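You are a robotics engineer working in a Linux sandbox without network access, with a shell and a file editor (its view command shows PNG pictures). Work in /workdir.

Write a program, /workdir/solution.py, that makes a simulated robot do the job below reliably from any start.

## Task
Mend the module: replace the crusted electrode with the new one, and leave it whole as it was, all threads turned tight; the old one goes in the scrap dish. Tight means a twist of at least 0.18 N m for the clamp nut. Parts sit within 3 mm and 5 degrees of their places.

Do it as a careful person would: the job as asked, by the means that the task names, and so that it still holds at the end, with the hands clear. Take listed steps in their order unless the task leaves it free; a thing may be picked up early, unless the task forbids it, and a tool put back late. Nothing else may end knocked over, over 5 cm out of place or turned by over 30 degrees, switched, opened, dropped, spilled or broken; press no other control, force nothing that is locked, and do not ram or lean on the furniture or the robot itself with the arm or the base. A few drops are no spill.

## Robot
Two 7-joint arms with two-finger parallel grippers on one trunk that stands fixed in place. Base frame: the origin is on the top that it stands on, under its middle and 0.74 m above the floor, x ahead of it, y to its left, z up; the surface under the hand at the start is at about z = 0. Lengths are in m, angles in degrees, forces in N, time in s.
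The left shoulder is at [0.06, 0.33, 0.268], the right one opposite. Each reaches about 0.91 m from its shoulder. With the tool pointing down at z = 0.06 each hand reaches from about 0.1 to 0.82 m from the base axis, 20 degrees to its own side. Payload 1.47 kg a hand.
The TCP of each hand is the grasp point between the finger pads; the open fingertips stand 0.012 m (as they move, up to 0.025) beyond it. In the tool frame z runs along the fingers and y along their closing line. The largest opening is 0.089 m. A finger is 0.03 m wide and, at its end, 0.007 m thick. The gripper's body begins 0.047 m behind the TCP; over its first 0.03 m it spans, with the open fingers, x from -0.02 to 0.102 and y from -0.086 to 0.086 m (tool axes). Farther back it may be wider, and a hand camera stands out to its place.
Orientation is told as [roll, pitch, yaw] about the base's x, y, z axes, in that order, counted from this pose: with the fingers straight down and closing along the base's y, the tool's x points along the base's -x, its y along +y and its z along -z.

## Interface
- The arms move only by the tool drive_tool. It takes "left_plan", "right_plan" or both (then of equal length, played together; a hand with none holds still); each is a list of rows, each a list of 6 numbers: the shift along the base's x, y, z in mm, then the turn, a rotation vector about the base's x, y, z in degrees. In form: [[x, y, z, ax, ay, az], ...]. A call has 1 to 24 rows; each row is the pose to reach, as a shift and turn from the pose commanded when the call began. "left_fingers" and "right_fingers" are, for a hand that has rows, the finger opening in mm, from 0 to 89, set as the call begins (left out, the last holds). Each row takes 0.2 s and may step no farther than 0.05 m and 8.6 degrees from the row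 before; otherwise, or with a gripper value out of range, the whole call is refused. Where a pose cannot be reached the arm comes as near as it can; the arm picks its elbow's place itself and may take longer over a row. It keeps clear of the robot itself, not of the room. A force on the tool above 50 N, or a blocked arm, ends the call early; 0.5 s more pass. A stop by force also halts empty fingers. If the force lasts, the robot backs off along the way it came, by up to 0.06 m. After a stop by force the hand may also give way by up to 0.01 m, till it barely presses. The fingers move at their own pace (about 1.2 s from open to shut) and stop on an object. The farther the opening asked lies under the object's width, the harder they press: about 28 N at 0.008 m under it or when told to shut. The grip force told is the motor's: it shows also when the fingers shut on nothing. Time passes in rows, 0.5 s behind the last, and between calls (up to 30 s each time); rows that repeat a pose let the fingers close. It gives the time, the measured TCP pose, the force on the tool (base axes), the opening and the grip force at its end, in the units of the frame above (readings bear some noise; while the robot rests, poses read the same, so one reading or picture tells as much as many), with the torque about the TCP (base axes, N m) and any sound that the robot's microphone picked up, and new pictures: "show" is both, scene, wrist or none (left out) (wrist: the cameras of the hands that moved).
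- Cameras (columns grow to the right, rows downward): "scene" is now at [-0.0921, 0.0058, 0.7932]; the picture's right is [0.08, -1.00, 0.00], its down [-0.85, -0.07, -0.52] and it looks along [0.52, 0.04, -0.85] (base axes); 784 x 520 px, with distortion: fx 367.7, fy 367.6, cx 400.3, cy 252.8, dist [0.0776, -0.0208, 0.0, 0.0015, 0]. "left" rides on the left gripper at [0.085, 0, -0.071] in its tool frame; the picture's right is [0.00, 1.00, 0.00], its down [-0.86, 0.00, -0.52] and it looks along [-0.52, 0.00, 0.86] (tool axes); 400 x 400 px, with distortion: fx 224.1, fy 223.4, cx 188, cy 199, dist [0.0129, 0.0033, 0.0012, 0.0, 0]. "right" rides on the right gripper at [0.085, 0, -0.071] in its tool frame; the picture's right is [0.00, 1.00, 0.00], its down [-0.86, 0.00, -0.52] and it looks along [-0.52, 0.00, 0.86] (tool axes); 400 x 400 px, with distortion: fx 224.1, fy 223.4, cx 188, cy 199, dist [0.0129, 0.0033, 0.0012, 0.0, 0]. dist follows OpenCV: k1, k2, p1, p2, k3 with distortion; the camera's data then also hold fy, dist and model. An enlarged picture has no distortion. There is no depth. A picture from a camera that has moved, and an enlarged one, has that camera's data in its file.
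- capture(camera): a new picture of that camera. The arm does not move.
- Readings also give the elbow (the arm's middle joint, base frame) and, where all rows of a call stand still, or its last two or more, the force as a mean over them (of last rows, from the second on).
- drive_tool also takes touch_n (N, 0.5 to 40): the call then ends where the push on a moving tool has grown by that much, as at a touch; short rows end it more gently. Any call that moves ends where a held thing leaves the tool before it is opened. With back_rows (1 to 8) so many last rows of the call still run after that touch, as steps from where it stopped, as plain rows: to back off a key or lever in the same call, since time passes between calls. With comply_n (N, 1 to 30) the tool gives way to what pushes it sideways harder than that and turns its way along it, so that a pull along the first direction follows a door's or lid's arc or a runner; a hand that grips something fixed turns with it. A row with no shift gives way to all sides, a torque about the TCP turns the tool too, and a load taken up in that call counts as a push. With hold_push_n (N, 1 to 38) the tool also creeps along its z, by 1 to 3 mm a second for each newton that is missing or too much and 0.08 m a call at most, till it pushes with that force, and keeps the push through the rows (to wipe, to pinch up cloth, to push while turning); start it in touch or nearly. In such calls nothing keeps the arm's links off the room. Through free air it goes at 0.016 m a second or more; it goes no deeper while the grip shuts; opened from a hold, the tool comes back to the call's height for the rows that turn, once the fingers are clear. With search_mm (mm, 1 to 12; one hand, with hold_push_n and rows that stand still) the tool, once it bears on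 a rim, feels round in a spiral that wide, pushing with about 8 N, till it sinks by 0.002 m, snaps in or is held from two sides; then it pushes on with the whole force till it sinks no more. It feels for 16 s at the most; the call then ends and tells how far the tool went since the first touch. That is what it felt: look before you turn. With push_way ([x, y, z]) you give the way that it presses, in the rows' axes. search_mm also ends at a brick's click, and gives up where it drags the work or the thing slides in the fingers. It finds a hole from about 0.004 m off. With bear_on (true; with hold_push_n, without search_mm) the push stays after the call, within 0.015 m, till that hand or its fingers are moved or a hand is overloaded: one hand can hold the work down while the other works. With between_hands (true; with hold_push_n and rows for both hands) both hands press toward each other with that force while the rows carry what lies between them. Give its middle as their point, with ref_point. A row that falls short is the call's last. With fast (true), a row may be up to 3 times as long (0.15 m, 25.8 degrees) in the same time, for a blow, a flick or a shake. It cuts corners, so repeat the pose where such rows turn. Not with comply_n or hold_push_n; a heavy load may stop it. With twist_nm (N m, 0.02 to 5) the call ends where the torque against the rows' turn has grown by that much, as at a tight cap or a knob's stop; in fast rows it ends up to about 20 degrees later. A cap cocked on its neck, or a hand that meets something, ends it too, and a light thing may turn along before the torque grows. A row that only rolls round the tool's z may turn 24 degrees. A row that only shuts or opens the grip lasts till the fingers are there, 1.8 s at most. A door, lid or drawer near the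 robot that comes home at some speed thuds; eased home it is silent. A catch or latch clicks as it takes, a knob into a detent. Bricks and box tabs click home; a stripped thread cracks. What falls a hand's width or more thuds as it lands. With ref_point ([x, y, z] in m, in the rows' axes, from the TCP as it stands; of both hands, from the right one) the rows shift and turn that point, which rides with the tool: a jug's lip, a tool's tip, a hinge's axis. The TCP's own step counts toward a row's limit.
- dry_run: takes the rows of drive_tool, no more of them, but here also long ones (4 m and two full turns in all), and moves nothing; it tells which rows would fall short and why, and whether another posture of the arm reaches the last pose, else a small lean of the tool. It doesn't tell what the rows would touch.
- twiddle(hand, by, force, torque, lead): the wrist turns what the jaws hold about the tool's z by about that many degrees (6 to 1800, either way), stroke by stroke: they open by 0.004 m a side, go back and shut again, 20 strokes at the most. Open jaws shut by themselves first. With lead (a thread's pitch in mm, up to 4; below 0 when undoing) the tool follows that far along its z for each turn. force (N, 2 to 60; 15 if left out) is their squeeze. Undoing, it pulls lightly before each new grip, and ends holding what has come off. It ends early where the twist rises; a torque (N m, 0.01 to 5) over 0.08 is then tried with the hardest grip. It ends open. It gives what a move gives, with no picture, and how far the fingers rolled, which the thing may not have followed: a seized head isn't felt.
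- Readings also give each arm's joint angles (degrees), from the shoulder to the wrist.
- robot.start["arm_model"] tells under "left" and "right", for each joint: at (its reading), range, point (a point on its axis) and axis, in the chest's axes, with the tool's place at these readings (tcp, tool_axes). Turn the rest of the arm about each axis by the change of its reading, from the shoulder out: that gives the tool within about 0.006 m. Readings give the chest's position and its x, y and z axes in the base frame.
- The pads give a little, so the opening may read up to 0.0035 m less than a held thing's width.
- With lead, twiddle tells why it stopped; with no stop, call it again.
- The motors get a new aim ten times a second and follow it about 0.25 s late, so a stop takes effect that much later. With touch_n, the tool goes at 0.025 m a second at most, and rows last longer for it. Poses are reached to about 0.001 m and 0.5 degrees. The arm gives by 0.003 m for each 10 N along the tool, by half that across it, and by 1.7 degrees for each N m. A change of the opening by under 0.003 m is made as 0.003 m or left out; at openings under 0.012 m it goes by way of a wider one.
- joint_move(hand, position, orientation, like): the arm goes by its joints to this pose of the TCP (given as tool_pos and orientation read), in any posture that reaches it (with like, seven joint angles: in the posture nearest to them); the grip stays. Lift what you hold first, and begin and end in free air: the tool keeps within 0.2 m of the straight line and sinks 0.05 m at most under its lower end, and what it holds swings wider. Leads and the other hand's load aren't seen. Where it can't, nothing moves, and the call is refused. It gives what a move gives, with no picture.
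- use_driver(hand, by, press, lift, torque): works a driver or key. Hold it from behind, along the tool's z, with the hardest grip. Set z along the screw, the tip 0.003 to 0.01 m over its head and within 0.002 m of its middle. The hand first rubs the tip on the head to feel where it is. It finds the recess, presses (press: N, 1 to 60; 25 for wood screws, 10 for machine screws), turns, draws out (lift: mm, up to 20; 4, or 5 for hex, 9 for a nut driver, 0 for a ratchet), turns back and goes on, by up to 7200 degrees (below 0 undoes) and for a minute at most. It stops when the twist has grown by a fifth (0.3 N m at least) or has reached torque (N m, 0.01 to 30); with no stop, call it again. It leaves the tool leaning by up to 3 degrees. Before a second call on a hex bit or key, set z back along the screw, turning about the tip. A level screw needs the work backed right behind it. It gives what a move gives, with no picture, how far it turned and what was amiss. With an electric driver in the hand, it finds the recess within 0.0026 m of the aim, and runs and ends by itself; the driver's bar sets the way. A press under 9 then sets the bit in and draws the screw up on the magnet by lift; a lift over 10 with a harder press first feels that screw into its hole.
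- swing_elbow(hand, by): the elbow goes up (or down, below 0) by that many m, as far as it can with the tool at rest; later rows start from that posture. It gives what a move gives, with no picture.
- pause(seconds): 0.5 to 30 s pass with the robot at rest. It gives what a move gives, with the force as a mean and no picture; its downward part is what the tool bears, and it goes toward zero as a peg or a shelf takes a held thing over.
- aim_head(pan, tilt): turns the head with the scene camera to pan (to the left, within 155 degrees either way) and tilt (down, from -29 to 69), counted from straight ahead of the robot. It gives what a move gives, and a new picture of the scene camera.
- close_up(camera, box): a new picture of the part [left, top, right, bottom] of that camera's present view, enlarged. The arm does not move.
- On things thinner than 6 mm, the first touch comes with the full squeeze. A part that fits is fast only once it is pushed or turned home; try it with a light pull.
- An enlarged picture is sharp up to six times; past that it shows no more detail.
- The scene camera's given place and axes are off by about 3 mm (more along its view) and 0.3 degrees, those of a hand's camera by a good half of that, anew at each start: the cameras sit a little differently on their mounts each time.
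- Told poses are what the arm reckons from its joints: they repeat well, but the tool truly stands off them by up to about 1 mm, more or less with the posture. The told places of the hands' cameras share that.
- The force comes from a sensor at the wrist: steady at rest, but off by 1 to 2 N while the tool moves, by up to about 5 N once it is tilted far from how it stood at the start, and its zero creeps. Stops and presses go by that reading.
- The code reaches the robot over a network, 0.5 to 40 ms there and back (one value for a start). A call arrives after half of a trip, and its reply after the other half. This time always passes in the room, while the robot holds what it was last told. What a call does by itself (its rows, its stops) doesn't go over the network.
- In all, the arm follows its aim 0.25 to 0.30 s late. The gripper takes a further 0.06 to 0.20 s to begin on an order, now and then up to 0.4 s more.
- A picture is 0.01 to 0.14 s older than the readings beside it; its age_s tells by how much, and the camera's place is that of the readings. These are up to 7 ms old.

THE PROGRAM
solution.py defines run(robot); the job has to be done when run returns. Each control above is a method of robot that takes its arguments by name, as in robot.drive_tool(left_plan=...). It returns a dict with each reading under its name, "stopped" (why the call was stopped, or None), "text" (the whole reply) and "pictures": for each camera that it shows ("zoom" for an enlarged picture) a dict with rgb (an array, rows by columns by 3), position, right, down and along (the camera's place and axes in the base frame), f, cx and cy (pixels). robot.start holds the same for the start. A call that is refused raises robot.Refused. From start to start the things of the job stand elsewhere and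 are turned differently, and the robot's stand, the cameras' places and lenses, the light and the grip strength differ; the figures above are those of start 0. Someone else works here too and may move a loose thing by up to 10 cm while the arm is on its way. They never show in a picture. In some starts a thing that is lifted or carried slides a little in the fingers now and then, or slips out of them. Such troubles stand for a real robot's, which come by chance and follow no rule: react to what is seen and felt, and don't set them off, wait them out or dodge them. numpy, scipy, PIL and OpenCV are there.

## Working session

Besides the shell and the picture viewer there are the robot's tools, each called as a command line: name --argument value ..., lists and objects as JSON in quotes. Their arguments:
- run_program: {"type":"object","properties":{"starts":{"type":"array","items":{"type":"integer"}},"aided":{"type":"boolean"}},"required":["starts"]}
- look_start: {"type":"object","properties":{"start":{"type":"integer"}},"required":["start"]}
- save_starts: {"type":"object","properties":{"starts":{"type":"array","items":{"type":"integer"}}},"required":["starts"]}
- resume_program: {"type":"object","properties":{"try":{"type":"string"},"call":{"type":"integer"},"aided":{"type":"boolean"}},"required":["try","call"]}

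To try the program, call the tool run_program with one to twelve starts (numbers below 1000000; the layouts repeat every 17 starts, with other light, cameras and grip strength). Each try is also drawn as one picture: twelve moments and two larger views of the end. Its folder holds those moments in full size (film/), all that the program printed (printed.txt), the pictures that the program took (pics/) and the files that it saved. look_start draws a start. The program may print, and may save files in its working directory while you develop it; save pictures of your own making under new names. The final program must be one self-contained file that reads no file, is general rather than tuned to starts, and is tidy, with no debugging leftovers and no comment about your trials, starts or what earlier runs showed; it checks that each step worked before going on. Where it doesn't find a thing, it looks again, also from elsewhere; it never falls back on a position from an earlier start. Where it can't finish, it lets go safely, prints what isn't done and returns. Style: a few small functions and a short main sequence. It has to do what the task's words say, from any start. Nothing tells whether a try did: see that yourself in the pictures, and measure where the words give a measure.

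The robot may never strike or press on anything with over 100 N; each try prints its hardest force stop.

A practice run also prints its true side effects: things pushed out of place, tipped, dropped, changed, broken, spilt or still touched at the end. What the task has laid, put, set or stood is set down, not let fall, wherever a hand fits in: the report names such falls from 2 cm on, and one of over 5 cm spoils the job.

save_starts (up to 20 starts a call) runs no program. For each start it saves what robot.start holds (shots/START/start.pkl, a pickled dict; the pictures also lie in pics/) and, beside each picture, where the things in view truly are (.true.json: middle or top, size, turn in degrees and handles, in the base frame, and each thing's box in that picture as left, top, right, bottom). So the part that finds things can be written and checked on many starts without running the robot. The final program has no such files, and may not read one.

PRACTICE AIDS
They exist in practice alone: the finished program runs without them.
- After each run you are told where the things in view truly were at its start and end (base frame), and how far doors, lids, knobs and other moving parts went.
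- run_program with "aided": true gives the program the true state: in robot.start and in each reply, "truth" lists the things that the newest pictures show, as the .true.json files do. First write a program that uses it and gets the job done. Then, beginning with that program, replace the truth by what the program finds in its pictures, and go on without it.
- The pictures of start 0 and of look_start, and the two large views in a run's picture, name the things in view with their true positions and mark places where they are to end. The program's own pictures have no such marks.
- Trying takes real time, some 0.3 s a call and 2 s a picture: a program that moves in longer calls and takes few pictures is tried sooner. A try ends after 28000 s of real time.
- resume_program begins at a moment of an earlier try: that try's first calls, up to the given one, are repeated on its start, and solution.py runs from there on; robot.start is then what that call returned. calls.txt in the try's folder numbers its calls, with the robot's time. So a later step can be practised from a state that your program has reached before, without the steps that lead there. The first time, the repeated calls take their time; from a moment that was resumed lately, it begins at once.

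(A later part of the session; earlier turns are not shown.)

```bash
cd /workdir; ls -la src dev /tmp/src_v2; wc -l src/*; cat src/a_base.py
```

```text
/tmp/src_v2:
total 76
drwxr-xr-x 2 agent agent  4096 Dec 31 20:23 .
drwxrwxrwt 7 root  root   4096 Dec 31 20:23 ..
-rw-r--r-- 1 agent agent  5421 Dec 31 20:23 a_base.py
-rw-r--r-- 1 agent agent 12680 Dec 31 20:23 b_vision.py
-rw-r--r-- 1 agent agent  8611 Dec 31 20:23 c_arm.py
-rw-r--r-- 1 agent agent 10188 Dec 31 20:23 d_plan.py
-rw-r--r-- 1 agent agent 19651 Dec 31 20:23 e_job.py

dev:
total 140
drwxr-xr-x 2 agent agent 4096 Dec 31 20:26 .
drwxr-xr-x 8 agent agent 4096 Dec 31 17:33 ..
-rw-r--r-- 1 agent agent  406 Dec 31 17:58 build.py
-rw-r--r-- 1 agent agent  988 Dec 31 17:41 data.py
-rw-r--r-- 1 agent agent 1636 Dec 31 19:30 devlog.py
-rw-r--r-- 1 agent agent  262 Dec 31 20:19 drops.py
-rw-r--r-- 1 agent agent 1193 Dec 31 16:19 e1.py
-rw-r--r-- 1 agent agent  584 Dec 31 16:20 e2.py
-rw-r--r-- 1 agent agent  950 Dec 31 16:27 e3.py
-rw-r--r-- 1 agent agent 2102 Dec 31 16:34 e4.py
-rw-r--r-- 1 agent agent  756 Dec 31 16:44 e5.py
-rw-r--r-- 1 agent agent 1434 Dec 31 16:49 e6.py
-rw-r--r-- 1 agent agent 1367 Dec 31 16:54 e7.py
-rw-r--r-- 1 agent agent 2412 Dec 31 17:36 e8.py
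-rw-r--r-- 1 agent agent  824 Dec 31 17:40 e9.py
-rw-r--r-- 1 agent agent  332 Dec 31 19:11 ed.py
-rw-r--r-- 1 agent agent 2834 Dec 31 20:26 f1.py
-rw-r--r-- 1 agent agent 2610 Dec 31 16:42 kin.py
-rw-r--r-- 1 agent agent 3677 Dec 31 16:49 lib.py
-rw-r--r-- 1 agent agent 1002 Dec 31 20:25 lib2.py
-rw-r--r-- 1 agent agent  402 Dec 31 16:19 mont.py
-rw-r--r-- 1 agent agent 1208 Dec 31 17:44 t1.py
-rw-r--r-- 1 agent agent 2765 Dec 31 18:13 t2.py
-rw-r--r-- 1 agent agent 1004 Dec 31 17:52 t3.py
-rw-r--r-- 1 agent agent  445 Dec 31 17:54 t4.py
-rw-r--r-- 1 agent agent 1241 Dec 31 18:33 t5.py
-rw-r--r-- 1 agent agent  927 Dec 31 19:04 t6.py
-rw-r--r-- 1 agent agent 1014 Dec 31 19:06 t7.py
-rw-r--r-- 1 agent agent 2248 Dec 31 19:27 t8.py
-rw-r--r-- 1 agent agent  380 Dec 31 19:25 t9.py
-rw-r--r-- 1 agent agent 4141 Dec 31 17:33 v1.py
-rw-r--r-- 1 agent agent 1151 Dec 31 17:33 vt.py
-rw-r--r-- 1 agent agent 3361 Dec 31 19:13 x1.py
-rw-r--r-- 1 agent agent 2910 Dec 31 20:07 x2.py

src:
total 76
drwxr-xr-x 2 agent agent  4096 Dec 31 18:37 .
drwxr-xr-x 8 agent agent  4096 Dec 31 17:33 ..
-rw-r--r-- 1 agent agent  7049 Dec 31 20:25 a_base.py
-rw-r--r-- 1 agent agent 14045 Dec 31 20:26 b_vision.py
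-rw-r--r-- 1 agent agent  9137 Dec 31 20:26 c_arm.py
-rw-r--r-- 1 agent agent 10188 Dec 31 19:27 d_plan.py
-rw-r--r-- 1 agent agent 19651 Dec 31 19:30 e_job.py
  185 src/a_base.py
  240 src/b_vision.py
  168 src/c_arm.py
  184 src/d_plan.py
  453 src/e_job.py
 1230 total
"""Mend the electrode module: open it, swap the crusted electrode for the new one, close it again.

Lengths are in metres and angles in degrees. A pose is a 4 x 4 matrix in the base frame; a part's
own frame has its origin under its middle and its x axis along its length.
"""
from dataclasses import dataclass
from itertools import product

import cv2
import numpy as np
from scipy import ndimage, optimize
from scipy.spatial.distance import cdist
from scipy.spatial.transform import Rotation


class Setback(Exception):
    """A step did not work."""


class Blocked(Setback):
    """An arm did not get where it was sent."""


# ---------------------------------------------------------------- geometry

DOWN = np.diag([-1.0, 1.0, -1.0, 1.0])  # the tool with its fingers straight down


def frame(position, rotation):
    pose = np.eye(4)
    pose[:3, :3], pose[:3, 3] = rotation, position
    return pose


def at(x=0.0, y=0.0, z=0.0, yaw=0.0, pitch=0.0):
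    return frame([x, y, z], Rotation.from_euler("ZY", [yaw, pitch], degrees=True).as_matrix())


def apply(pose, points):
    return np.asarray(points) @ pose[:3, :3].T + pose[:3, 3]


def yaw_of(pose):
    return np.degrees(np.arctan2(-pose[0, 1], pose[1, 1]))


def tilt_of(pose):
    """The angle between a pose's z axis and straight up."""
    return np.degrees(np.arccos(np.clip(pose[2, 2], -1, 1)))


def wrap(angle, period=360):
    return (angle + period / 2) % period - period / 2


def apart(one, other):
    """The level distance between two poses."""
    return np.linalg.norm(one[:2, 3] - other[:2, 3])


def difference(start, goal):
    """The shift (m) and the rotation vector (degrees) from one pose to another, in base axes."""
    turn = Rotation.from_matrix(goal[:3, :3] @ start[:3, :3].T).as_rotvec(degrees=True)
    return np.r_[goal[:3, 3] - start[:3, 3], turn]


def displaced(pose, change):
    """A pose shifted (m) and turned (a rotation vector in degrees) along the base axes."""
    return frame(pose[:3, 3] + change[:3], Rotation.from_rotvec(change[3:], degrees=True).as_matrix() @ pose[:3, :3])


def matches(one, other, distance, angle):
    change = difference(one, other)
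    return np.linalg.norm(change[:3]) < distance and np.linalg.norm(change[3:]) < angle


def box(length, width, bottom, top, x=0.0):
    return np.array([[x + a * length / 2, b * width / 2, z]
                     for a in (-1, 1) for b in (-1, 1) for z in (bottom, top)])


def disc(diameter, z, x=0.0):
    """A flat face that looks up; with its points reversed it looks down."""
    angle = np.linspace(0, 2 * np.pi, 24, endpoint=False)
    return np.c_[x + diameter / 2 * np.cos(angle), diameter / 2 * np.sin(angle), np.full(24, z)]


def balls(corners, radius=0.008):
    """Balls (rows of x, y, z, radius) that fill the box around some corners."""
    low, high = corners.min(0), corners.max(0)
    inset = np.minimum(radius * 0.7, (high - low) / 2)
    ticks = [np.linspace(a, b, int((b - a) / (2.4 * radius) + 1.9)) for a, b in zip(low + inset, high - inset)]
    points = np.stack(np.meshgrid(*ticks), -1).reshape(-1, 3)
    return np.c_[points, np.full(len(points), radius)]


def moved(pose, shape):
    return np.c_[apply(pose, shape[:, :3]), shape[:, 3]]


# ---------------------------------------------------------------- parts

# A cue weighs red, green and blue so that a part stands out from what is around it.
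DARK, YELLOW, RED = (-1 / 3, -1 / 3, -1 / 3), (0.25, 0.75, -1), (1, -1.5, 0.5)
GREEN, BLUE, BROWN, ANY_EDGE = (-1, 1, 0), (-1, 0, 1), (1, 0, -1), None

STUDS = (-0.088, 0.088)  # their places along the module
PITCH = 0.001  # of the studs' thread
NUT_DOWN, NUT_FREE = 0.111, 0.117  # a nut's height on the bar, and at the start of the thread
TIGHT = 0.29  # N m, well over the 0.18 asked for

# The ways in which a part can lie, from upright to upside down.
UPRIGHT, ON_SIDE, UPSIDE_DOWN = at(), at(yaw=-90) @ at(pitch=90) @ at(yaw=90), at(pitch=180)
ON_END = at(pitch=90)


@dataclass(eq=False)
class Part:
    name: str
    shape: np.ndarray  # balls that fill it
    marks: list  # what a camera sees of it: (corners of a convex solid or of a face, cue)
    knob: np.ndarray = None  # corners of the box that the fingers may take
    seat: np.ndarray = None  # its place in the module's frame
    ways: tuple = (UPRIGHT,)
    seated: bool = False
    round: bool = False
    pose: np.ndarray = None  # when it is not seated
    lost: bool = False  # then the pose is where it was last known to be

    @property
    def corners(self):
        return np.concatenate([corners for corners, _ in self.marks])

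    def resting(self, way):
        """Its pose when it lies in some way on the origin, with its first mark over that."""
        middle = apply(way, self.marks[0][0]).mean(0)
        return at(*-middle[:2], -apply(way, self.corners)[:, 2].min()) @ way

    def width(self, hold):
        """Its width between the fingers, given its pose in the tool's frame."""
        return np.ptp(self.knob, axis=0)[np.argmax(np.abs(hold[1, :3]))]


def make_module():
    solids = [box(0.24, 0.11, 0, 0.045), box(0.2, 0.04, 0.045, 0.099), *(box(0, 0, 0.1, 0.122, x) for x in STUDS)]
    return Part("module", np.concatenate([balls(solid) for solid in solids]), [(box(0.214, 0.0498, 0.045, 0.051), DARK)])


def make_cover():
    hood, handle = box(0.22, 0.056, 0, 0.092), box(0.0475, 0.0138, 0.092, 0.11)
    return Part("cover", np.r_[balls(hood), balls(handle)], [(handle, DARK), (hood, ANY_EDGE)],
                box(0.0475, 0.014, 0.094, 0.11), at(z=0.046), (UPRIGHT, ON_SIDE), seated=True)


def make_nut(x):
    ring = np.r_[disc(0.0276, 0.004), disc(0.0276, 0.016)]
    marks = [(disc(0.0182, 0.016), YELLOW), (disc(0.0182, 0)[::-1], YELLOW), (ring, DARK)]
    return Part("nut", balls(disc(0.028, 0.008)), marks, box(0.0276, 0.0276, 0.0015, 0.016),
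                at(x, z=NUT_DOWN), (UPRIGHT, ON_SIDE, UPSIDE_DOWN), seated=True, round=True)


def make_bar():
    body = box(0.2, 0.02, 0, 0.012)
    return Part("bar", balls(body), [(body, ANY_EDGE)] + [(disc(0.0072, 0.012, x), DARK) for x in STUDS],
                box(0.2, 0.02, 0.001, 0.012), at(z=0.099), (UPRIGHT, ON_SIDE), seated=True)


def make_electrode(name, x, cap, body=ANY_EDGE, seated=True):
    marks = [(box(0.0221, 0.026, 0.04, 0.046), cap), (box(0.0221, 0.026, 0, 0.046), body)]
    return Part(name, balls(marks[1][0]), marks, box(0.022, 0.026, 0.023, 0.046), at(x, z=0.053),
                (UPRIGHT, ON_SIDE, ON_END, UPSIDE_DOWN), seated)


def make_dish():
    corners = box(0.11, 0.09, 0, 0.025)
    return Part("dish", balls(corners), [(corners, YELLOW)])


LEAFLET_FOOT = np.array([[-0.21, -0.096, 0], [0.21, -0.096, 0], [0.21, 0.096, 0], [-0.21, 0.096, 0]])
LEAFLET_SHEET = np.array([[-0.21, -0.096, 0], [0.21, -0.096, 0], [0.21, 0.05, 0.265], [-0.21, 0.05, 0.265]])


def make_leaflet(pose):
    layers = np.linspace(LEAFLET_FOOT, LEAFLET_SHEET[[3, 2, 2, 3]], 10)
    return Part("leaflet", np.concatenate([balls(corners, 0.015) for corners in layers]), [], pose=pose)
```

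```bash
cd /workdir; cat src/b_vision.py
```

```text
# ---------------------------------------------------------------- vision

# How far a fit may shift (m) and turn (radians) a thing along the base axes, or a camera on its mount.
ON_BENCH = np.array([0.01, 0.01, 0, 0, 0, 0.2])
TUMBLED = np.array([0.01, 0.01, 0.005, 0.1, 0.1, 0.2])
SLIDING = np.array([0.0003, 0.0003, 0.01, 0, 0, 0.005])
MOUNT = np.array([0.002, 0.002, 0.002, 0.004, 0.004, 0.004])
WIDE = (8, 6, 5, 4, 3, 2, 1, 0.6, 0.6)


class View:
    """A picture, with its colours relative to the bench, and the camera that took it."""

    def __init__(self, picture, correction=np.eye(4), tool=None, hidden=()):
        """tool: the pose of the hand that the camera rides on; hidden: outlines of what that covers."""
        axes = np.array([picture["right"], picture["down"], picture["along"]]).T
        self.camera = frame(picture["position"], Rotation.from_matrix(axes).as_matrix()) @ correction
        self.focal = np.array([picture["f"], picture.get("fy", picture["f"])])
        self.centre = np.array([picture["cx"], picture["cy"]])
        self.distortion = picture.get("dist", np.zeros(5))
        rgb = picture["rgb"].astype(np.float32)
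        grey = rgb.mean(2)
        low, high = np.percentile(grey, [45, 90])
        self.rgb, self.tool = rgb / np.median(rgb[(grey >= low) & (grey <= high)], axis=0), tool
        for polygon in hidden:
            cv2.fillPoly(self.rgb, [self.project(apply(tool, polygon)).round().astype(np.int32)], (np.nan,) * 3)

    def local(self, points):
        return (points - self.camera[:3, 3]) @ self.camera[:3, :3]

    def pixels(self, local):
        k1, k2, p1, p2, k3 = self.distortion
        ray, skew = local[..., :2] / np.maximum(local[..., 2:], 1e-3), np.array([p2, p1])
        r2 = np.minimum((ray * ray).sum(-1, keepdims=True), 2.5)
        ray = ray * (1 + r2 * (k1 + r2 * (k2 + r2 * k3)) + 2 * (ray @ skew)[..., None]) + r2 * skew
        return ray * self.focal + self.centre

    def project(self, points):
        return self.pixels(self.local(points))

    def sample(self, pixels, image=None):
        """The picture's (or a like image's) values at some pixels; NaN where nothing is seen."""
        pixels = pixels.astype(np.float32)
        return cv2.remap(self.rgb if image is None else image, pixels[..., 0], pixels[..., 1],
                         cv2.INTER_LINEAR, borderValue=(np.nan,) * 3)


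def faces_away(view, corners):
    local = view.local(corners)
    normal = np.cross(local[1] - local[0], local[2] - local[1])
    return np.ptp(local @ normal) < 1e-12 and local[0] @ normal > 0


def outline(view, corners, count=48):
    """Points along a convex solid's silhouette, and the outward normals at their pixels."""
    order = cv2.convexHull(view.project(corners).astype(np.float32), returnPoints=False)[:, 0]
    starts, sides = corners[order], corners[np.roll(order, -1)] - corners[order]
    lengths = np.linalg.norm(sides, axis=1) + 1e-9
    run = (np.arange(count) + 0.5) / count * lengths.sum()
    side = np.searchsorted(np.cumsum(lengths), run)
    along = (sides / lengths[:, None])[side]
    points = starts[side] + along * (run - (np.cumsum(lengths) - lengths)[side])[:, None]
    tangent = view.project(points + 1e-3 * along) - view.project(points)
    return points, tangent[:, ::-1] * [1, -1] / (np.linalg.norm(tangent, axis=1)[:, None] + 1e-9)


def edges(view, pixels, normals, span, cue):
    """How far along each normal the cue's edge lies (pixels), how clear it is (0 to 1), and if it is in view."""
    ticks = np.linspace(-1, 1, 33)
    offsets, half = ticks * span[:, None], np.maximum(span[:, None] / 6, 0.7)
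    inner, outer = (view.sample(pixels[:, None] + (offsets + side)[..., None] * normals[:, None])
                    for side in (-half, half))
    step = np.abs(inner - outer).mean(-1) if cue is None else (inner - outer) @ cue
    in_view, step = np.isfinite(step[:, 16]), np.nan_to_num(step)
    best = np.argmax(step * (1 - 0.3 * ticks ** 2), axis=1)[:, None]
    peak = np.take_along_axis(step, best, 1)
    weight = np.maximum(step - 0.6 * peak, 0) * (np.abs(np.arange(33) - best) <= 8)
    clear = np.clip(peak[:, 0] / 0.06 - 0.3, 0, 1) * in_view
    return (weight * offsets).sum(1) / (weight.sum(1) + 1e-9), clear, in_view


def fit(views, marks, guess, freedom=ON_BENCH, mount=np.zeros(6), spans=WIDE[2:]):
    """Pull the marks' silhouettes onto the edges in the views, searching within narrowing spans (mm).

    Gives the pose, the share of the outlines that each view shows there, and the camera's correction.
    """
    stiffness, shift = np.maximum(np.r_[freedom, mount], 1e-7) ** -2, np.zeros(12)
    units = np.repeat([1, np.degrees(1)], 3)
    for span in spans:
        pose, tilt = displaced(guess, shift[:6] * units), np.linalg.inv(displaced(at(), shift[6:] * units))
        normal, rhs, found, sought = np.diag(stiffness), -stiffness * shift, *np.zeros((2, len(views)))
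        for (index, view), (corners, cue) in product(enumerate(views), marks):
            if faces_away(view, apply(pose, corners)):
                continue
            points, normals = outline(view, apply(pose, corners))
            local = apply(tilt, view.local(points))
            pixels, per_mm = view.pixels(local), view.focal[0] * 1e-3 / np.maximum(local[:, 2], 0.02)
            reach = np.maximum(span * per_mm, 1.5)
            error, clear, in_view = edges(view, pixels, normals, reach, cue)
            pull = 1e5 * ((view.pixels(local + 1e-5 * np.eye(3)[:, None]) - pixels) * normals).sum(2).T
            level = pull @ view.camera[:3, :3].T
            slope = np.c_[level, np.cross(points - pose[:3, 3], level), -pull, np.cross(pull, local)]
            weight = clear / (1 + (error / reach * (1.5 if span > 2 else 3)) ** 2)
            normal, rhs = normal + slope.T @ (slope * weight[:, None]), rhs + slope.T @ (weight * error)
            found[index] += (clear * (np.abs(error) < np.maximum(0.7, 0.5 * per_mm))).sum()
            sought[index] += (0.3 + 0.7 * in_view).sum()
        shift = shift + np.linalg.solve(normal, rhs)
    return displaced(guess, shift[:6] * units), found / np.maximum(sought, 1), displaced(at(), shift[6:] * units)


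def level_grid(centre, radius, cell, z=0.0):
    ticks = np.arange(-radius, radius, cell)
    return np.stack(np.meshgrid(centre[0] + ticks, centre[1] + ticks, [z], indexing="ij"), -1)[:, :, 0]


def features(image, cue, cell):
    """Layers for matching a mark in a top view: the cue's local contrast, or the directions of the edges."""
    if cue is not None:
        return [np.nan_to_num(image) - cv2.GaussianBlur(np.nan_to_num(image), (0, 0), 0.006 / cell, borderType=0)]
    dx, dy = np.nan_to_num(np.gradient(cv2.GaussianBlur(image, (5, 5), 1)))
    return [layer / (dx ** 2 + dy ** 2 + 0.012 ** 2) for layer in (dx ** 2 - dy ** 2, 2 * dx * dy)]


def guesses(view, marks, centre, radius, count=5):
    """The level poses near a point, at its height, at which the marks match best as seen from above."""
    marks = [(corners, cue) for corners, cue in marks if np.ptp(corners[:, :2], axis=0).min() > 0.003
             and (np.ptp(corners[:, 2]) > 0.003 or cv2.contourArea(np.float32(corners[:, :2]), True) > 0)]
    size = max(np.linalg.norm(corners[:, :2], axis=1).max() for corners, _ in marks)
    cell = max(0.002, (radius + size) / 180)
    half, grid = int(size / cell) + 4, level_grid(centre, radius + size, cell, centre[2])
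    layers = []
    for corners, cue in marks:
        rgb = view.sample(view.project(grid + [0, 0, corners[:, 2].mean() if cue else corners[:, 2].max()]))
        image = (rgb.mean(-1) if cue is None else np.minimum(rgb, 1) @ cue + 1 if cue == DARK else
                 np.clip(rgb @ cue / (rgb.mean(-1) + 0.15), 0, 1))
        layers.append(features(np.float32(image), cue, cell))
    best, best_yaw = np.zeros(grid.shape[:2]), np.zeros(grid.shape[:2])
    for yaw in np.arange(0, 360, np.degrees(2 * cell / size)):
        score = 0
        for (corners, cue), seen in zip(marks, layers):
            stencil = np.zeros((2 * half + 1,) * 2, np.float32)
            polygon = np.round((apply(at(yaw=yaw), corners)[:, 1::-1] / cell + half) * 16).astype(np.int32)
            ideal = features(cv2.fillConvexPoly(stencil, cv2.convexHull(polygon), 1, shift=4), cue, cell)
            kernels = [stencil] if cue else ideal
            match = sum(cv2.filter2D(layer, -1, kernel) for layer, kernel in zip(seen, kernels))
            score = score + np.sqrt(np.maximum(match / np.vdot(ideal, kernels), 0))
        best, best_yaw = np.maximum(best, score), np.where(score > best, yaw, best_yaw)
    best[np.linalg.norm(grid - centre, axis=-1) > radius] = 0
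    peaks = np.argwhere((best == ndimage.maximum_filter(best, int(0.03 / cell))) & (best > 0.2 * len(marks)))
    peaks = sorted(map(tuple, peaks), key=lambda peak: -best[peak])[:count]
    return [at(*grid[peak], best_yaw[peak]) for peak in peaks]


def find(view, marks, rest, centre, radius):
    """Where a part that rests in a given way may be near a point: (share of its outlines found, pose)."""
    spots = guesses(view, [(apply(rest, corners), cue) for corners, cue in marks], centre, radius)
    fits = [fit([view], marks, spot @ at(yaw=yaw) @ rest, spans=WIDE) for spot in spots for yaw in (0, 90, 180, 270)]
    return [(shares[0], pose) for pose, shares, _ in fits]


def find_leaflet(view, near):
    """The pose at which the leaflet's stand covers the beige area near a point best; None if none does."""
    rgb = cv2.blur(view.rgb, (3, 3))
    tint = (rgb @ YELLOW / (rgb.mean(2) + 0.1)).astype(np.float32)
    tint -= np.nanpercentile(view.sample(view.project(level_grid(near, 0.3, 0.01)), tint), 35)
    beige = np.clip((tint - 0.032) / 0.02, -1, 1)[::2, ::2]

    def misfit(x):
        pose, area = at(x[0], x[1], yaw=x[2]), np.zeros(beige.shape, np.uint8)
        for face in (LEAFLET_FOOT, LEAFLET_SHEET):
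            cv2.fillConvexPoly(area, np.round(view.project(apply(pose, face)) * 8).astype(np.int32), 1, shift=4)
        return -beige[area > 0].sum() if np.linalg.norm(x[:2] - near[:2]) < 0.55 else 0

    starts = sorted((np.array([*point[:2], yaw]) for point in level_grid(near, 0.48, 0.06).reshape(-1, 3)
                     for yaw in range(0, 360, 20)), key=misfit)
    fits = [optimize.minimize(misfit, x, method="Nelder-Mead",
                              options={"initial_simplex": x + np.eye(4, 3) * [0.04, 0.04, 12]})
            for x in starts[:20]]
    best = min(fits, key=lambda result: result.fun)
    return at(best.x[0], best.x[1], yaw=best.x[2]) if best.fun < -500 else None


class BenchMap:
    """From the scene picture: how much bare bench there is around a point, and where walls rise from it."""

    CELL, RADIUS, CENTRE = 0.005, 0.9, np.array([0.35, 0.0])

    def __init__(self, view, known, on_bench):
        """known: balls around what hides the bench; on_bench: places that are surely on it."""
        grid = level_grid(self.CENTRE, self.RADIUS, self.CELL)
        pixels, shadow = view.project(grid), np.zeros(view.rgb.shape[:2], np.float32)
        for centre, radius, depth in zip(view.project(known[:, :3]), known[:, 3], view.local(known[:, :3])[:, 2]):
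            if depth > 0.15:
                cv2.circle(shadow, centre.astype(int), int(1.3 * radius * view.focal[0] / depth) + 2, 1, -1)
        seen = view.sample(pixels, shadow) == 0
        rgb = np.nan_to_num(view.sample(pixels, cv2.GaussianBlur(view.rgb, (0, 0), 1.2)))
        grey = rgb.mean(2) + 0.05
        plain = seen & (ndimage.morphological_gradient(np.log(grey), 3) < 0.09) & (np.ptp(rgb, axis=2) < 0.12 * grey)
        close = np.any([np.linalg.norm(grid - pose[:3, 3], axis=2) < 0.18 for pose in on_bench], axis=0)
        level = np.median(grey[close & plain])
        regions, count = ndimage.label(ndimage.binary_opening(plain, iterations=6))
        light = np.r_[False, ndimage.median(grey, regions, np.arange(count) + 1) > 0.72 * level][regions]
        across_seams, _ = ndimage.label(ndimage.distance_transform_edt(~light) < 3.7)
        bench = light & np.isin(across_seams, across_seams[close & light])
        self.bench, self.rgb, self.seen = bench, rgb, seen  # DEV
        self.bare = ndimage.distance_transform_edt(bench) * self.CELL
        top = np.r_[grid[bench], known[known[:, 2] < 0.05, :3]][:, :2].astype(np.float32)
        corners = cv2.approxPolyDP(cv2.convexHull(top), 0.012, True)[:, 0]
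        outline = cv2.fillConvexPoly(np.zeros(bench.shape, np.uint8), np.transpose(self.cells(corners)[::-1]), 1)
        self.inland = ndimage.distance_transform_edt(outline) * self.CELL
        self.walls = [[-1, 0, 0.26]]  # outward normal and distance; what lies behind the robot is not seen
        for start, end in zip(corners, np.roll(corners, -1, 0)):
            length = np.linalg.norm(end - start)
            outward = (end - start)[::-1] * [1, -1] / length
            beyond = self.cells(np.linspace(start, end, 40)[:, None] + np.linspace(0.04, 0.2, 8)[:, None] * outward)
            shades = rgb[beyond][seen[beyond]].max(1)
            if length > 0.3 and len(shades) > 60 and np.percentile(shades, 35) > 0.72 * level:
                self.walls.append([*outward, outward @ start + 0.02])

    def to_wall(self, points):
        walls = np.array(self.walls)
        return (walls[:, 2] - points[:, :2] @ walls[:, :2].T).min(1)

    def rule_out(self, place):
        self.bare = np.minimum(self.bare, self.distance_to(place[None, :3, 3]) - 0.03)

    def cells(self, points):
        cells = ((points[..., :2] - self.CENTRE + self.RADIUS) / self.CELL + 0.5).astype(int)
        return tuple(np.moveaxis(np.clip(cells, 0, len(self.bare) - 1), -1, 0))

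    def read(self, layer, points):
        return layer[self.cells(points)]

    def distance_to(self, shapes):
        """A layer with the level distance to some small balls."""
        empty = np.ones(self.bare.shape, bool)
        empty[self.cells(shapes)] = False
        return ndimage.distance_transform_edt(empty) * self.CELL - 0.008
```

```bash
cd /workdir; cat src/c_arm.py
```

```text
# ---------------------------------------------------------------- arms

# Balls around the hand in its own frame: fingers, linkages, camera, body.
HAND = np.array([[0, 0.022, 0.006, 0.018], [0, -0.022, 0.006, 0.018], [0, 0.035, -0.024, 0.024],
                 [0, -0.035, -0.024, 0.024], [0, 0.055, -0.072, 0.032], [0, -0.055, -0.072, 0.032],
                 [0.078, 0.03, -0.076, 0.03], [0.078, -0.03, -0.076, 0.03], [0.04, 0, -0.08, 0.034],
                 [0.06, 0, -0.115, 0.035], [0, 0, -0.1, 0.053], [0, 0, -0.15, 0.053]])
FINGERTIP = 0.025  # beyond the TCP


def hand_outlines(gap):
    """What the fingers and the gripper's body cover in the hand camera's picture, in the tool's frame."""
    tip, side = FINGERTIP - 0.013 * (gap / 0.089) ** 2, gap / 2 - 0.001
    finger = np.array([[-0.016, side, -0.06], [-0.016, side, tip], [0.016, side, tip], [0.016, side + 0.009, tip],
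                       [0.016, side + 0.015, tip - 0.036], [0.021, side + 0.022, tip - 0.04], [0.021, 0.08, -0.06]])
    return [finger, finger * [1, -1, 1], box(0.056, 0.16, -0.048, -0.048)[[0, 2, 6, 4]]]


class Arm:
    """One arm: its readings, its kinematics and its plain moves."""

    def __init__(self, robot, side, readings):
        self.robot, self.side, self.readings = robot, side, readings
        model = readings["arm_model"][side]
        chest = frame(readings["chest position"], np.array(readings["chest axes"]).T)
        self.zero, self.limits = np.array(model["at"]), np.array(model["range"])
        self.points, self.axes = apply(chest, model["point"]), np.array(model["axis"]) @ chest[:3, :3].T
        self.tool = chest @ frame(model["tcp"], Rotation.from_matrix(np.array(model["tool_axes"]).T).as_matrix())
        self.shoulder = at(*self.chain(np.zeros(7))[0][1])
        outward = np.sign(self.shoulder[1, 3])
        self.home = at(0.36, 0.3 * outward, 0.45, -90 * outward) @ DOWN
        self.correction = np.eye(4)  # of the hand camera's told place
        self.load, self.hold = None, None  # the part in the fingers, and its pose in the tool's frame
        self.mishaps = []  # tool poses that it failed to reach
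        self.at_home = np.r_[self.body(self.solve(self.home)), [[*self.shoulder[:2, 3], z, 0.08] for z in (0.2, 0.27)]]

    def read(self, name):
        return np.array(self.readings[f"{self.side}_{name}"])

    @property
    def pose(self):
        turn = Rotation.from_euler("xyz", self.read("orientation"), degrees=True).as_matrix()
        return frame(self.read("tool_pos"), turn) @ DOWN

    @property
    def joints(self):
        return self.read("joint angles")

    @property
    def hang(self):
        """How far the fingertips, or what they hold, reach under the TCP."""
        return max(FINGERTIP, self.pose[2, 3] - apply(self.pose @ self.hold, self.load.shape[:, :3])[:, 2].min() + 0.006
                   if self.load else 0)

    def chain(self, joints):
        """The joints' places and axes and the tool's pose at some joint angles."""
        turns = Rotation.from_rotvec(self.axes * np.radians(joints - self.zero)[:, None]).as_matrix()
        link, points, axes = np.eye(4), [], []
        for point, axis, turn in zip(self.points, self.axes, turns):
            points.append(apply(link, point))
            axes.append(link[:3, :3] @ axis)
            link = link @ frame(point - turn @ point, turn)
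        return np.array(points), np.array(axes), link @ self.tool

    def solve(self, goal, start=None):
        """Joint angles for a tool pose, or None: with the elbow up, or as rows lead there from a posture."""
        x, y = (goal - self.shoulder)[:2, 3]
        bearing, sense = np.degrees(np.arctan2(y, x)), np.sign(self.axes[0, 2])
        bend, roll = np.clip(215 - 220 * np.hypot(x, y), 50, 165), wrap(yaw_of(goal) - bearing - 180)
        joints = np.array([sense * bearing, 115 - bend, 0, bend, 0, 65, -sense * roll]) if start is None else start
        for _ in range(25):
            points, axes, tool = self.chain(joints)
            error = difference(tool, goal) * np.repeat([1, np.radians(0.3)], 3)
            if np.linalg.norm(error) < 1e-4:
                return joints if self.slack(joints) > 2 else None
            jacobian = np.r_[np.cross(axes, tool[:3, 3] - points).T, 0.3 * axes.T]
            jacobian[:, 2] *= start is not None
            step = np.degrees(jacobian.T @ np.linalg.solve(jacobian @ jacobian.T + 1e-5 * np.eye(6), error))
            joints = joints + step / max(1, np.abs(step).max() / 20)
        return None

    def slack(self, joints):
        """Degrees left to the nearest joint stop or to the outstretched elbow."""
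        return min((joints - self.limits[:, 0]).min(), (self.limits[:, 1] - joints).min(), joints[3] - 32)

    def within_reach(self, goal):
        """The goal, drawn toward the middle of the arm's reach as far as is needed."""
        distance = apart(goal, self.shoulder)
        way = (goal - self.shoulder)[:2, 3] / distance * np.sign(0.42 - distance)
        for shift in np.arange(0, 0.3, 0.015):
            for yaw in (0, 12, -12):
                pose = at(*way * shift) @ goal @ at(yaw=yaw)
                if self.solve(pose) is not None:
                    return pose
        raise Setback(f"the {self.side} arm cannot get there")

    def body(self, joints):
        """Balls around the arm from the upper arm on, the hand and what it holds."""
        points, axes, tool = self.chain(joints)
        forearm = axes[4] * ((points[3] - points[5]) @ axes[4])
        links = [[*(points[1] + points[2]) / 2, 0.062], [*points[2], 0.065], [*points[3], 0.075]]
        links += [[*points[5] + share * forearm, 0.055] for share in (0.8, 0.6, 0.4, 0.2, 0)]
        links += [[*tool[:3, 3] - back * tool[:3, 2], 0.05] for back in (0.2, 0.25)]
        load = moved(tool @ self.hold, self.load.shape) if self.load else np.zeros((0, 4))
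        return np.r_[links, moved(tool, HAND), load]

    def call(self, control, **arguments):
        """Use a control; gives why it stopped early, if it did."""
        try:
            reply = getattr(self.robot, control)(**arguments)
        except self.robot.Refused as refusal:
            raise Blocked(f"{control} was refused: {refusal}") from None
        self.readings.update(reply)
        if self.load and self.read("finger_gap") < self.load.width - 0.006:
            part, self.load = self.load, None
            part.pose = at(*(self.pose @ self.hold)[:2, 3], yaw=yaw_of(self.pose @ self.hold))
            after_slip(self, part)  # DEV
            raise Setback(f"the {part.name} slipped out of the fingers")
        return reply["stopped"]

    def drive(self, rows, **options):
        """Rows of shifts (m) and rotation vectors (degrees) from the pose last commanded."""
        plan = (np.reshape(rows, (-1, 6)) * np.repeat([1000, 1], 3)).tolist()
        return self.call("drive_tool", **{f"{self.side}_plan": plan}, **options)

    def shift(self, change, step=0.02, turn=8, **options):
        count = int(min(24, max(np.linalg.norm(change[:3]) / step, np.linalg.norm(change[3:]) / turn) + 1))
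        return self.drive(np.outer(np.arange(1, count + 1) / count, change), **options)

    def move(self, goal, step=0.02, **options):
        return self.shift(difference(self.pose, goal), step, **options)

    def lift(self, height, step=0.02, **options):
        return self.shift([0, 0, height, 0, 0, 0], step, **options)

    def spin(self, angle, rise=0.0, **options):
        return self.shift([0, 0, rise, 0, 0, angle], turn=23, **options)

    def settle(self, goal):
        """Trim the last fraction of a millimetre, in free air."""
        for _ in range(3):
            error = difference(self.pose, goal)
            log("   settle", change(goal, self.pose))  # DEV
            if np.linalg.norm(error[:2]) < 0.0004 and abs(error[2]) < 0.0008 and np.linalg.norm(error[3:]) < 0.4:
                break
            self.shift(0.6 * error)

    def fingers(self, opening):
        self.drive(np.zeros(6), **{f"{self.side}_fingers": 1000 * opening})

    def swing(self, joints):
        """Go to a posture by the joints; with a load in short, gentle stages."""
        path = [self.chain(between)[2][:3, 3] for between in np.linspace(self.joints, joints, 6)]
        stages = int(np.linalg.norm(np.diff(path, axis=0), axis=1).sum() / (0.12 if self.load else 0.45)) + 1
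        for stage in np.linspace(self.joints, joints, stages + 1)[1:]:
            goal = self.chain(stage)[2]
            angles = Rotation.from_matrix((goal @ DOWN)[:3, :3]).as_euler("xyz", degrees=True)
            stopped = self.call("joint_move", hand=self.side, position=goal[:3, 3].tolist(),
                                orientation=angles.tolist(), like=stage.tolist())
            if stopped or np.linalg.norm(difference(self.pose, goal)[:3]) > 0.01:
                raise Blocked(f"the {self.side} arm fell short: {stopped}")

    def look(self):
        reply = self.robot.capture(camera=self.side)
        self.readings["truth"] = reply.get("truth")  # DEV
        return View(reply["pictures"][self.side], self.correction, self.pose)
```

```bash
cd /workdir; cat src/d_plan.py
```

```text
# ---------------------------------------------------------------- the bench, and planning on it

TRUNK = np.array([[-0.01, 0, z, 0.055 if z < 0.1 else 0.04] for z in np.arange(0.03, 0.6, 0.04)])
CLEAR_Z = 0.175  # a hand or its load is clear of all loose parts above this height
ROOMY = 0.03  # a clearance past which more does not matter


class Bench:
    """The robot's arms and all that is known of the things before them."""

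    def __init__(self, robot):
        self.robot, self.readings = robot, dict(robot.start)
        self.arms = [Arm(robot, side, self.readings) for side in ("left", "right")]
        self.module, self.cover, self.bar, self.dish = make_module(), make_cover(), make_bar(), make_dish()
        self.nuts = [make_nut(-0.088), make_nut(0.088)]
        self.old = make_electrode("crusted electrode", RED, -0.028)
        self.new = make_electrode("new electrode", RED, -0.028, seated=False)
        self.others = [make_electrode("electrode", cue, x) for cue, x in ((YELLOW, -0.056), (GREEN, 0), (BLUE, 0.028))]
        self.parts = [self.module, self.cover, self.bar, self.dish, *self.nuts, self.old, self.new]
        bases = [[*arm.shoulder[:2, 3], z, 0.068] for arm in self.arms for z in (0.03, 0.08, 0.13)]
        self.stands = np.r_[TRUNK, bases]
        self.map, self.worker = None, None

    def other(self, arm):
        return self.arms[1 - self.arms.index(arm)]

    def pose_of(self, part):
        return self.module.pose @ part.seat if part.seated else part.pose

    def marks_of(self, part):
        """What a camera sees of a part; of the module, also of what shows of the parts in it."""
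        if part is not self.module:
            return part.marks
        shown = [self.cover, *self.nuts] if self.bar.seated else self.others
        return part.marks + [(apply(inner.seat, inner.marks[0][0]), inner.marks[0][1]) for inner in shown if inner.seated]

    def things(self, ignore=()):
        """Balls that fill the things on the bench. What is in the module is ignored with it."""
        ignore = [*ignore, *(arm.load for arm in self.arms)]
        return np.concatenate([moved(self.pose_of(part), part.shape) for part in self.parts
                               if (self.module if part.seated else part).pose is not None
                               and part not in ignore and not (part.seated and self.module in ignore)] + [np.zeros((0, 4))])

    def obstacles(self, arm, ignore=()):
        return np.r_[self.things(ignore), self.stands, self.other(arm).at_home]

    def clearance(self, arm, joints, obstacles):
        body = arm.body(joints)
        to_things = (cdist(body[:, :3], obstacles[:, :3]) - obstacles[:, 3]).min(1)
        gaps = np.minimum(to_things, self.map.to_wall(body) if self.map else 1) - body[:, 3]
        return min(gaps.min(), (body[:10, 2] - body[:10, 3]).min(), ROOMY)

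    def ease(self, arm, joints, obstacles):
        """How good a posture is: its clearance, less if the joints are near their ends."""
        return -1.0 if joints is None else min(self.clearance(arm, joints, obstacles), 0.002 * arm.slack(joints))


def hover(arm, pose, hang=0.0):
    """A pose over the given one at which the hand and its load are clear of the loose parts."""
    return arm.within_reach(at(z=max(0, CLEAR_Z + max(hang, arm.hang) - pose[2, 3])) @ pose)


def travel(bench, arm, goal):
    """Go through free air to a pose, by the lowest way that keeps clear of everything."""
    other = bench.other(arm)
    if apart(other.pose, other.home) > 0.01 and goal is not arm.home:
        travel(bench, other, other.home)
    obstacles, start, end = bench.obstacles(arm), arm.joints, arm.solve(goal)

    def risk(route):
        samples = [joints for a, b in zip([start] + route, route)
                   for joints in np.linspace(a, b, int(np.abs(b - a).max() / 6) + 4)[1:]]
        gaps = np.array([bench.clearance(arm, joints, obstacles) for joints in samples])
        return ((1 - gaps / ROOMY) ** 3).mean() + 5 * max(0, 1 - gaps.min() / 0.015) ** 2

    def by_way_of(height):
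        ups = [at(z=height - pose[2, 3]) @ pose for pose in (arm.pose, goal) if pose[2, 3] < height - 0.01]
        return [arm.solve(arm.within_reach(pose)) for pose in ups] + [end]

    routes = [(risk([end]), [end])]
    for height in (0.26, 0.32, 0.38, 0.44, 0.5):
        if routes[-1][0] > 0.05 * len(routes):
            route = by_way_of(height)
            routes.append((risk(route) + 0.03 * len(routes), route))
    log("travel", arm.side, [round(r, 2) for r, _ in routes])  # DEV
    try:
        for joints in min(routes, key=lambda option: option[0])[1]:
            arm.swing(joints)
    except Blocked:
        arm.mishaps.append(goal)
        raise


def grips(part, leaning=False):
    """Tool poses, in a part's frame, at which the fingers can take it."""
    if leaning:
        return [at(z=part.grip_z - FINGERTIP, yaw=yaw + skew) @ at(-part.sink * lean, z=0.015 * abs(lean), pitch=pitch)
                @ at(z=FINGERTIP) @ DOWN for yaw in (0, 90, 180, 270) for skew in (0, 15, -15)
                for pitch in (0, 20, -20, 33, -33, 45, -45) for lean in [np.sin(np.radians(pitch))]]
    return [at(z=part.grip_z, yaw=yaw) @ DOWN for yaw in range(0, 360, 30 if part.round else 180)]


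def ease_at(bench, arm, pose, obstacles, hang=0.0):
    """How well an arm can come down to a tool pose; less where it has failed before."""
    joints = arm.solve(pose)
    ease = bench.ease(arm, joints, obstacles)
    if ease > -0.02:
        above = arm.solve(hover(arm, pose, hang))
        ease = min(ease, *(bench.clearance(arm, between, obstacles) for between in (above, (above + joints) / 2)))
    return ease - 0.012 * sum(apart(pose, failed) < 0.06 and np.linalg.norm(difference(pose, failed)[3:]) < 25
                              for failed in arm.mishaps)


def best_pose(bench, arm, poses, ignore, hang=0.0):
    """Of some tool poses, the easiest for an arm (the least turn decides among equals), and its ease."""
    obstacles = bench.obstacles(arm, ignore)
    eases = [ease_at(bench, arm, pose, obstacles, hang) for pose in poses]
    turns = [abs(wrap(yaw_of(pose) - yaw_of(arm.pose))) for pose in poses]
    best = np.argmax(np.array(eases) - 1e-5 * np.array(turns))
    return poses[best], eases[best]


def ease_over(bench, arm, part, pose, ignore):
    """How well an arm can hold a part from straight above at a pose."""
    return best_pose(bench, arm, [pose @ grip for grip in grips(part)], [part, *ignore], part.grip_z)[1]


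def stroke_range(bench, arm, part):
    """Tool yaws (low, middle, high) through which the hand can turn over a part; it sets out from the middle."""
    place, obstacles = bench.pose_of(part)[:3, 3] + [0, 0, part.grip_z], bench.obstacles(arm, [bench.module])

    def farthest(middle, step, least):
        joints, reached = None, middle
        for yaw in middle + step * np.arange(14):
            joints = arm.solve(at(*place, yaw) @ DOWN, joints)
            if bench.ease(arm, joints, obstacles) < least:
                break
            reached = yaw
        return reached

    x, y = place[:2] - arm.shoulder[:2, 3]
    for least in (0.018, 0.01, 0.003):
        ranges = [(farthest(middle, -10, least), middle, farthest(middle, 10, least))
                  for middle in np.degrees(np.arctan2(y, x)) + 180 + np.array([0, 50, -50, 100, -100])]
        widest = max(ranges, key=lambda yaws: round(yaws[2] - yaws[0]))
        if widest[2] - widest[0] > 100:
            break
    return widest


def merit(bench, arm):
    """How well an arm is placed for the work on the module, and for the ways to and from it."""
    work = min(ease_over(bench, arm, part, bench.pose_of(part), [bench.module]) for part in (bench.cover, *bench.nuts))
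    if work < 0.005:
        return work - 1
    strokes = [np.ptp(stroke_range(bench, arm, nut)) for nut in bench.nuts]
    errands = [ease_over(bench, arm, bench.new, part.pose, [part]) for part in (bench.new, bench.dish)]
    _, way = free_place(bench, arm, arm, bench.cover, np.linalg.inv(grips(bench.cover)[0]))
    return min(work, 0.02) + 5e-5 * min(strokes) + 0.004 * sum(ease > 0.008 for ease in errands) - 0.025 * way


def free_place(bench, arm, taker, part, hold):
    """A bare place where an arm can set a part down and the taker can have it again, and the cost of going there."""
    points = level_grid(arm.shoulder[:2, 3], 0.66, 0.02).reshape(-1, 3)
    points = points[(bench.map.read(bench.map.bare, points) > 0.02) & (points[:, 0] > 0.05)]
    places = np.array([at(*point, yaw) for yaw in range(0, 360, 20) for point in points])
    length, width = np.ptp(part.shape[:, :2], axis=0) + 0.012
    spine = places[:, None, :3, 3] + np.linspace(-0.5, 0.5, 7)[:, None] * (length - width) * places[:, None, :3, 0]
    things, elbow_room = bench.things()[:, :3], apply(bench.pose_of(bench.new), disc(1.7 * part.height, 0))
    bare, inland, spare = (bench.map.read(layer, spine).min(1) - width / 2 for layer in (
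        bench.map.bare, bench.map.inland, bench.map.distance_to(np.r_[things, elbow_room])))
    turn = np.abs(wrap(np.degrees(np.arctan2(places[:, 1, 0], places[:, 0, 0])) - yaw_of(arm.pose @ hold)))
    way = np.linspace(places[:, :3, 3], bench.module.pose[:3, 3], 12)
    behind = bench.map.read(bench.map.distance_to(things[things[:, 2] > CLEAR_Z]), way).min(0) < 0.04
    cost = np.linalg.norm(way[0] - way[-1], axis=1) + 4e-4 * turn + 0.3 * behind + np.maximum(0.2 - inland, 0)
    order, obstacles = np.argsort(cost), bench.obstacles(arm)
    for care, limit in ((1, 0.35), (0.7, 0.5), (0.7, np.inf), (0.4, np.inf)):
        fits = (cost < limit) & (bare > care * 0.03) & (spare > care * (0.05 + 0.5 * part.height))
        for index in order[fits[order]]:
            if (all(0.22 + 0.1 * care < apart(places[index], each.shoulder) < 0.68 for each in (arm, taker))
                    and ease_at(bench, arm, places[index] @ np.linalg.inv(hold), obstacles, part.grip_z) > care * 0.028
                    and ease_over(bench, taker, part, places[index], []) > care * 0.028):
                return places[index], cost[index]
    raise Setback(f"there is no room to set the {part.name} down")
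```

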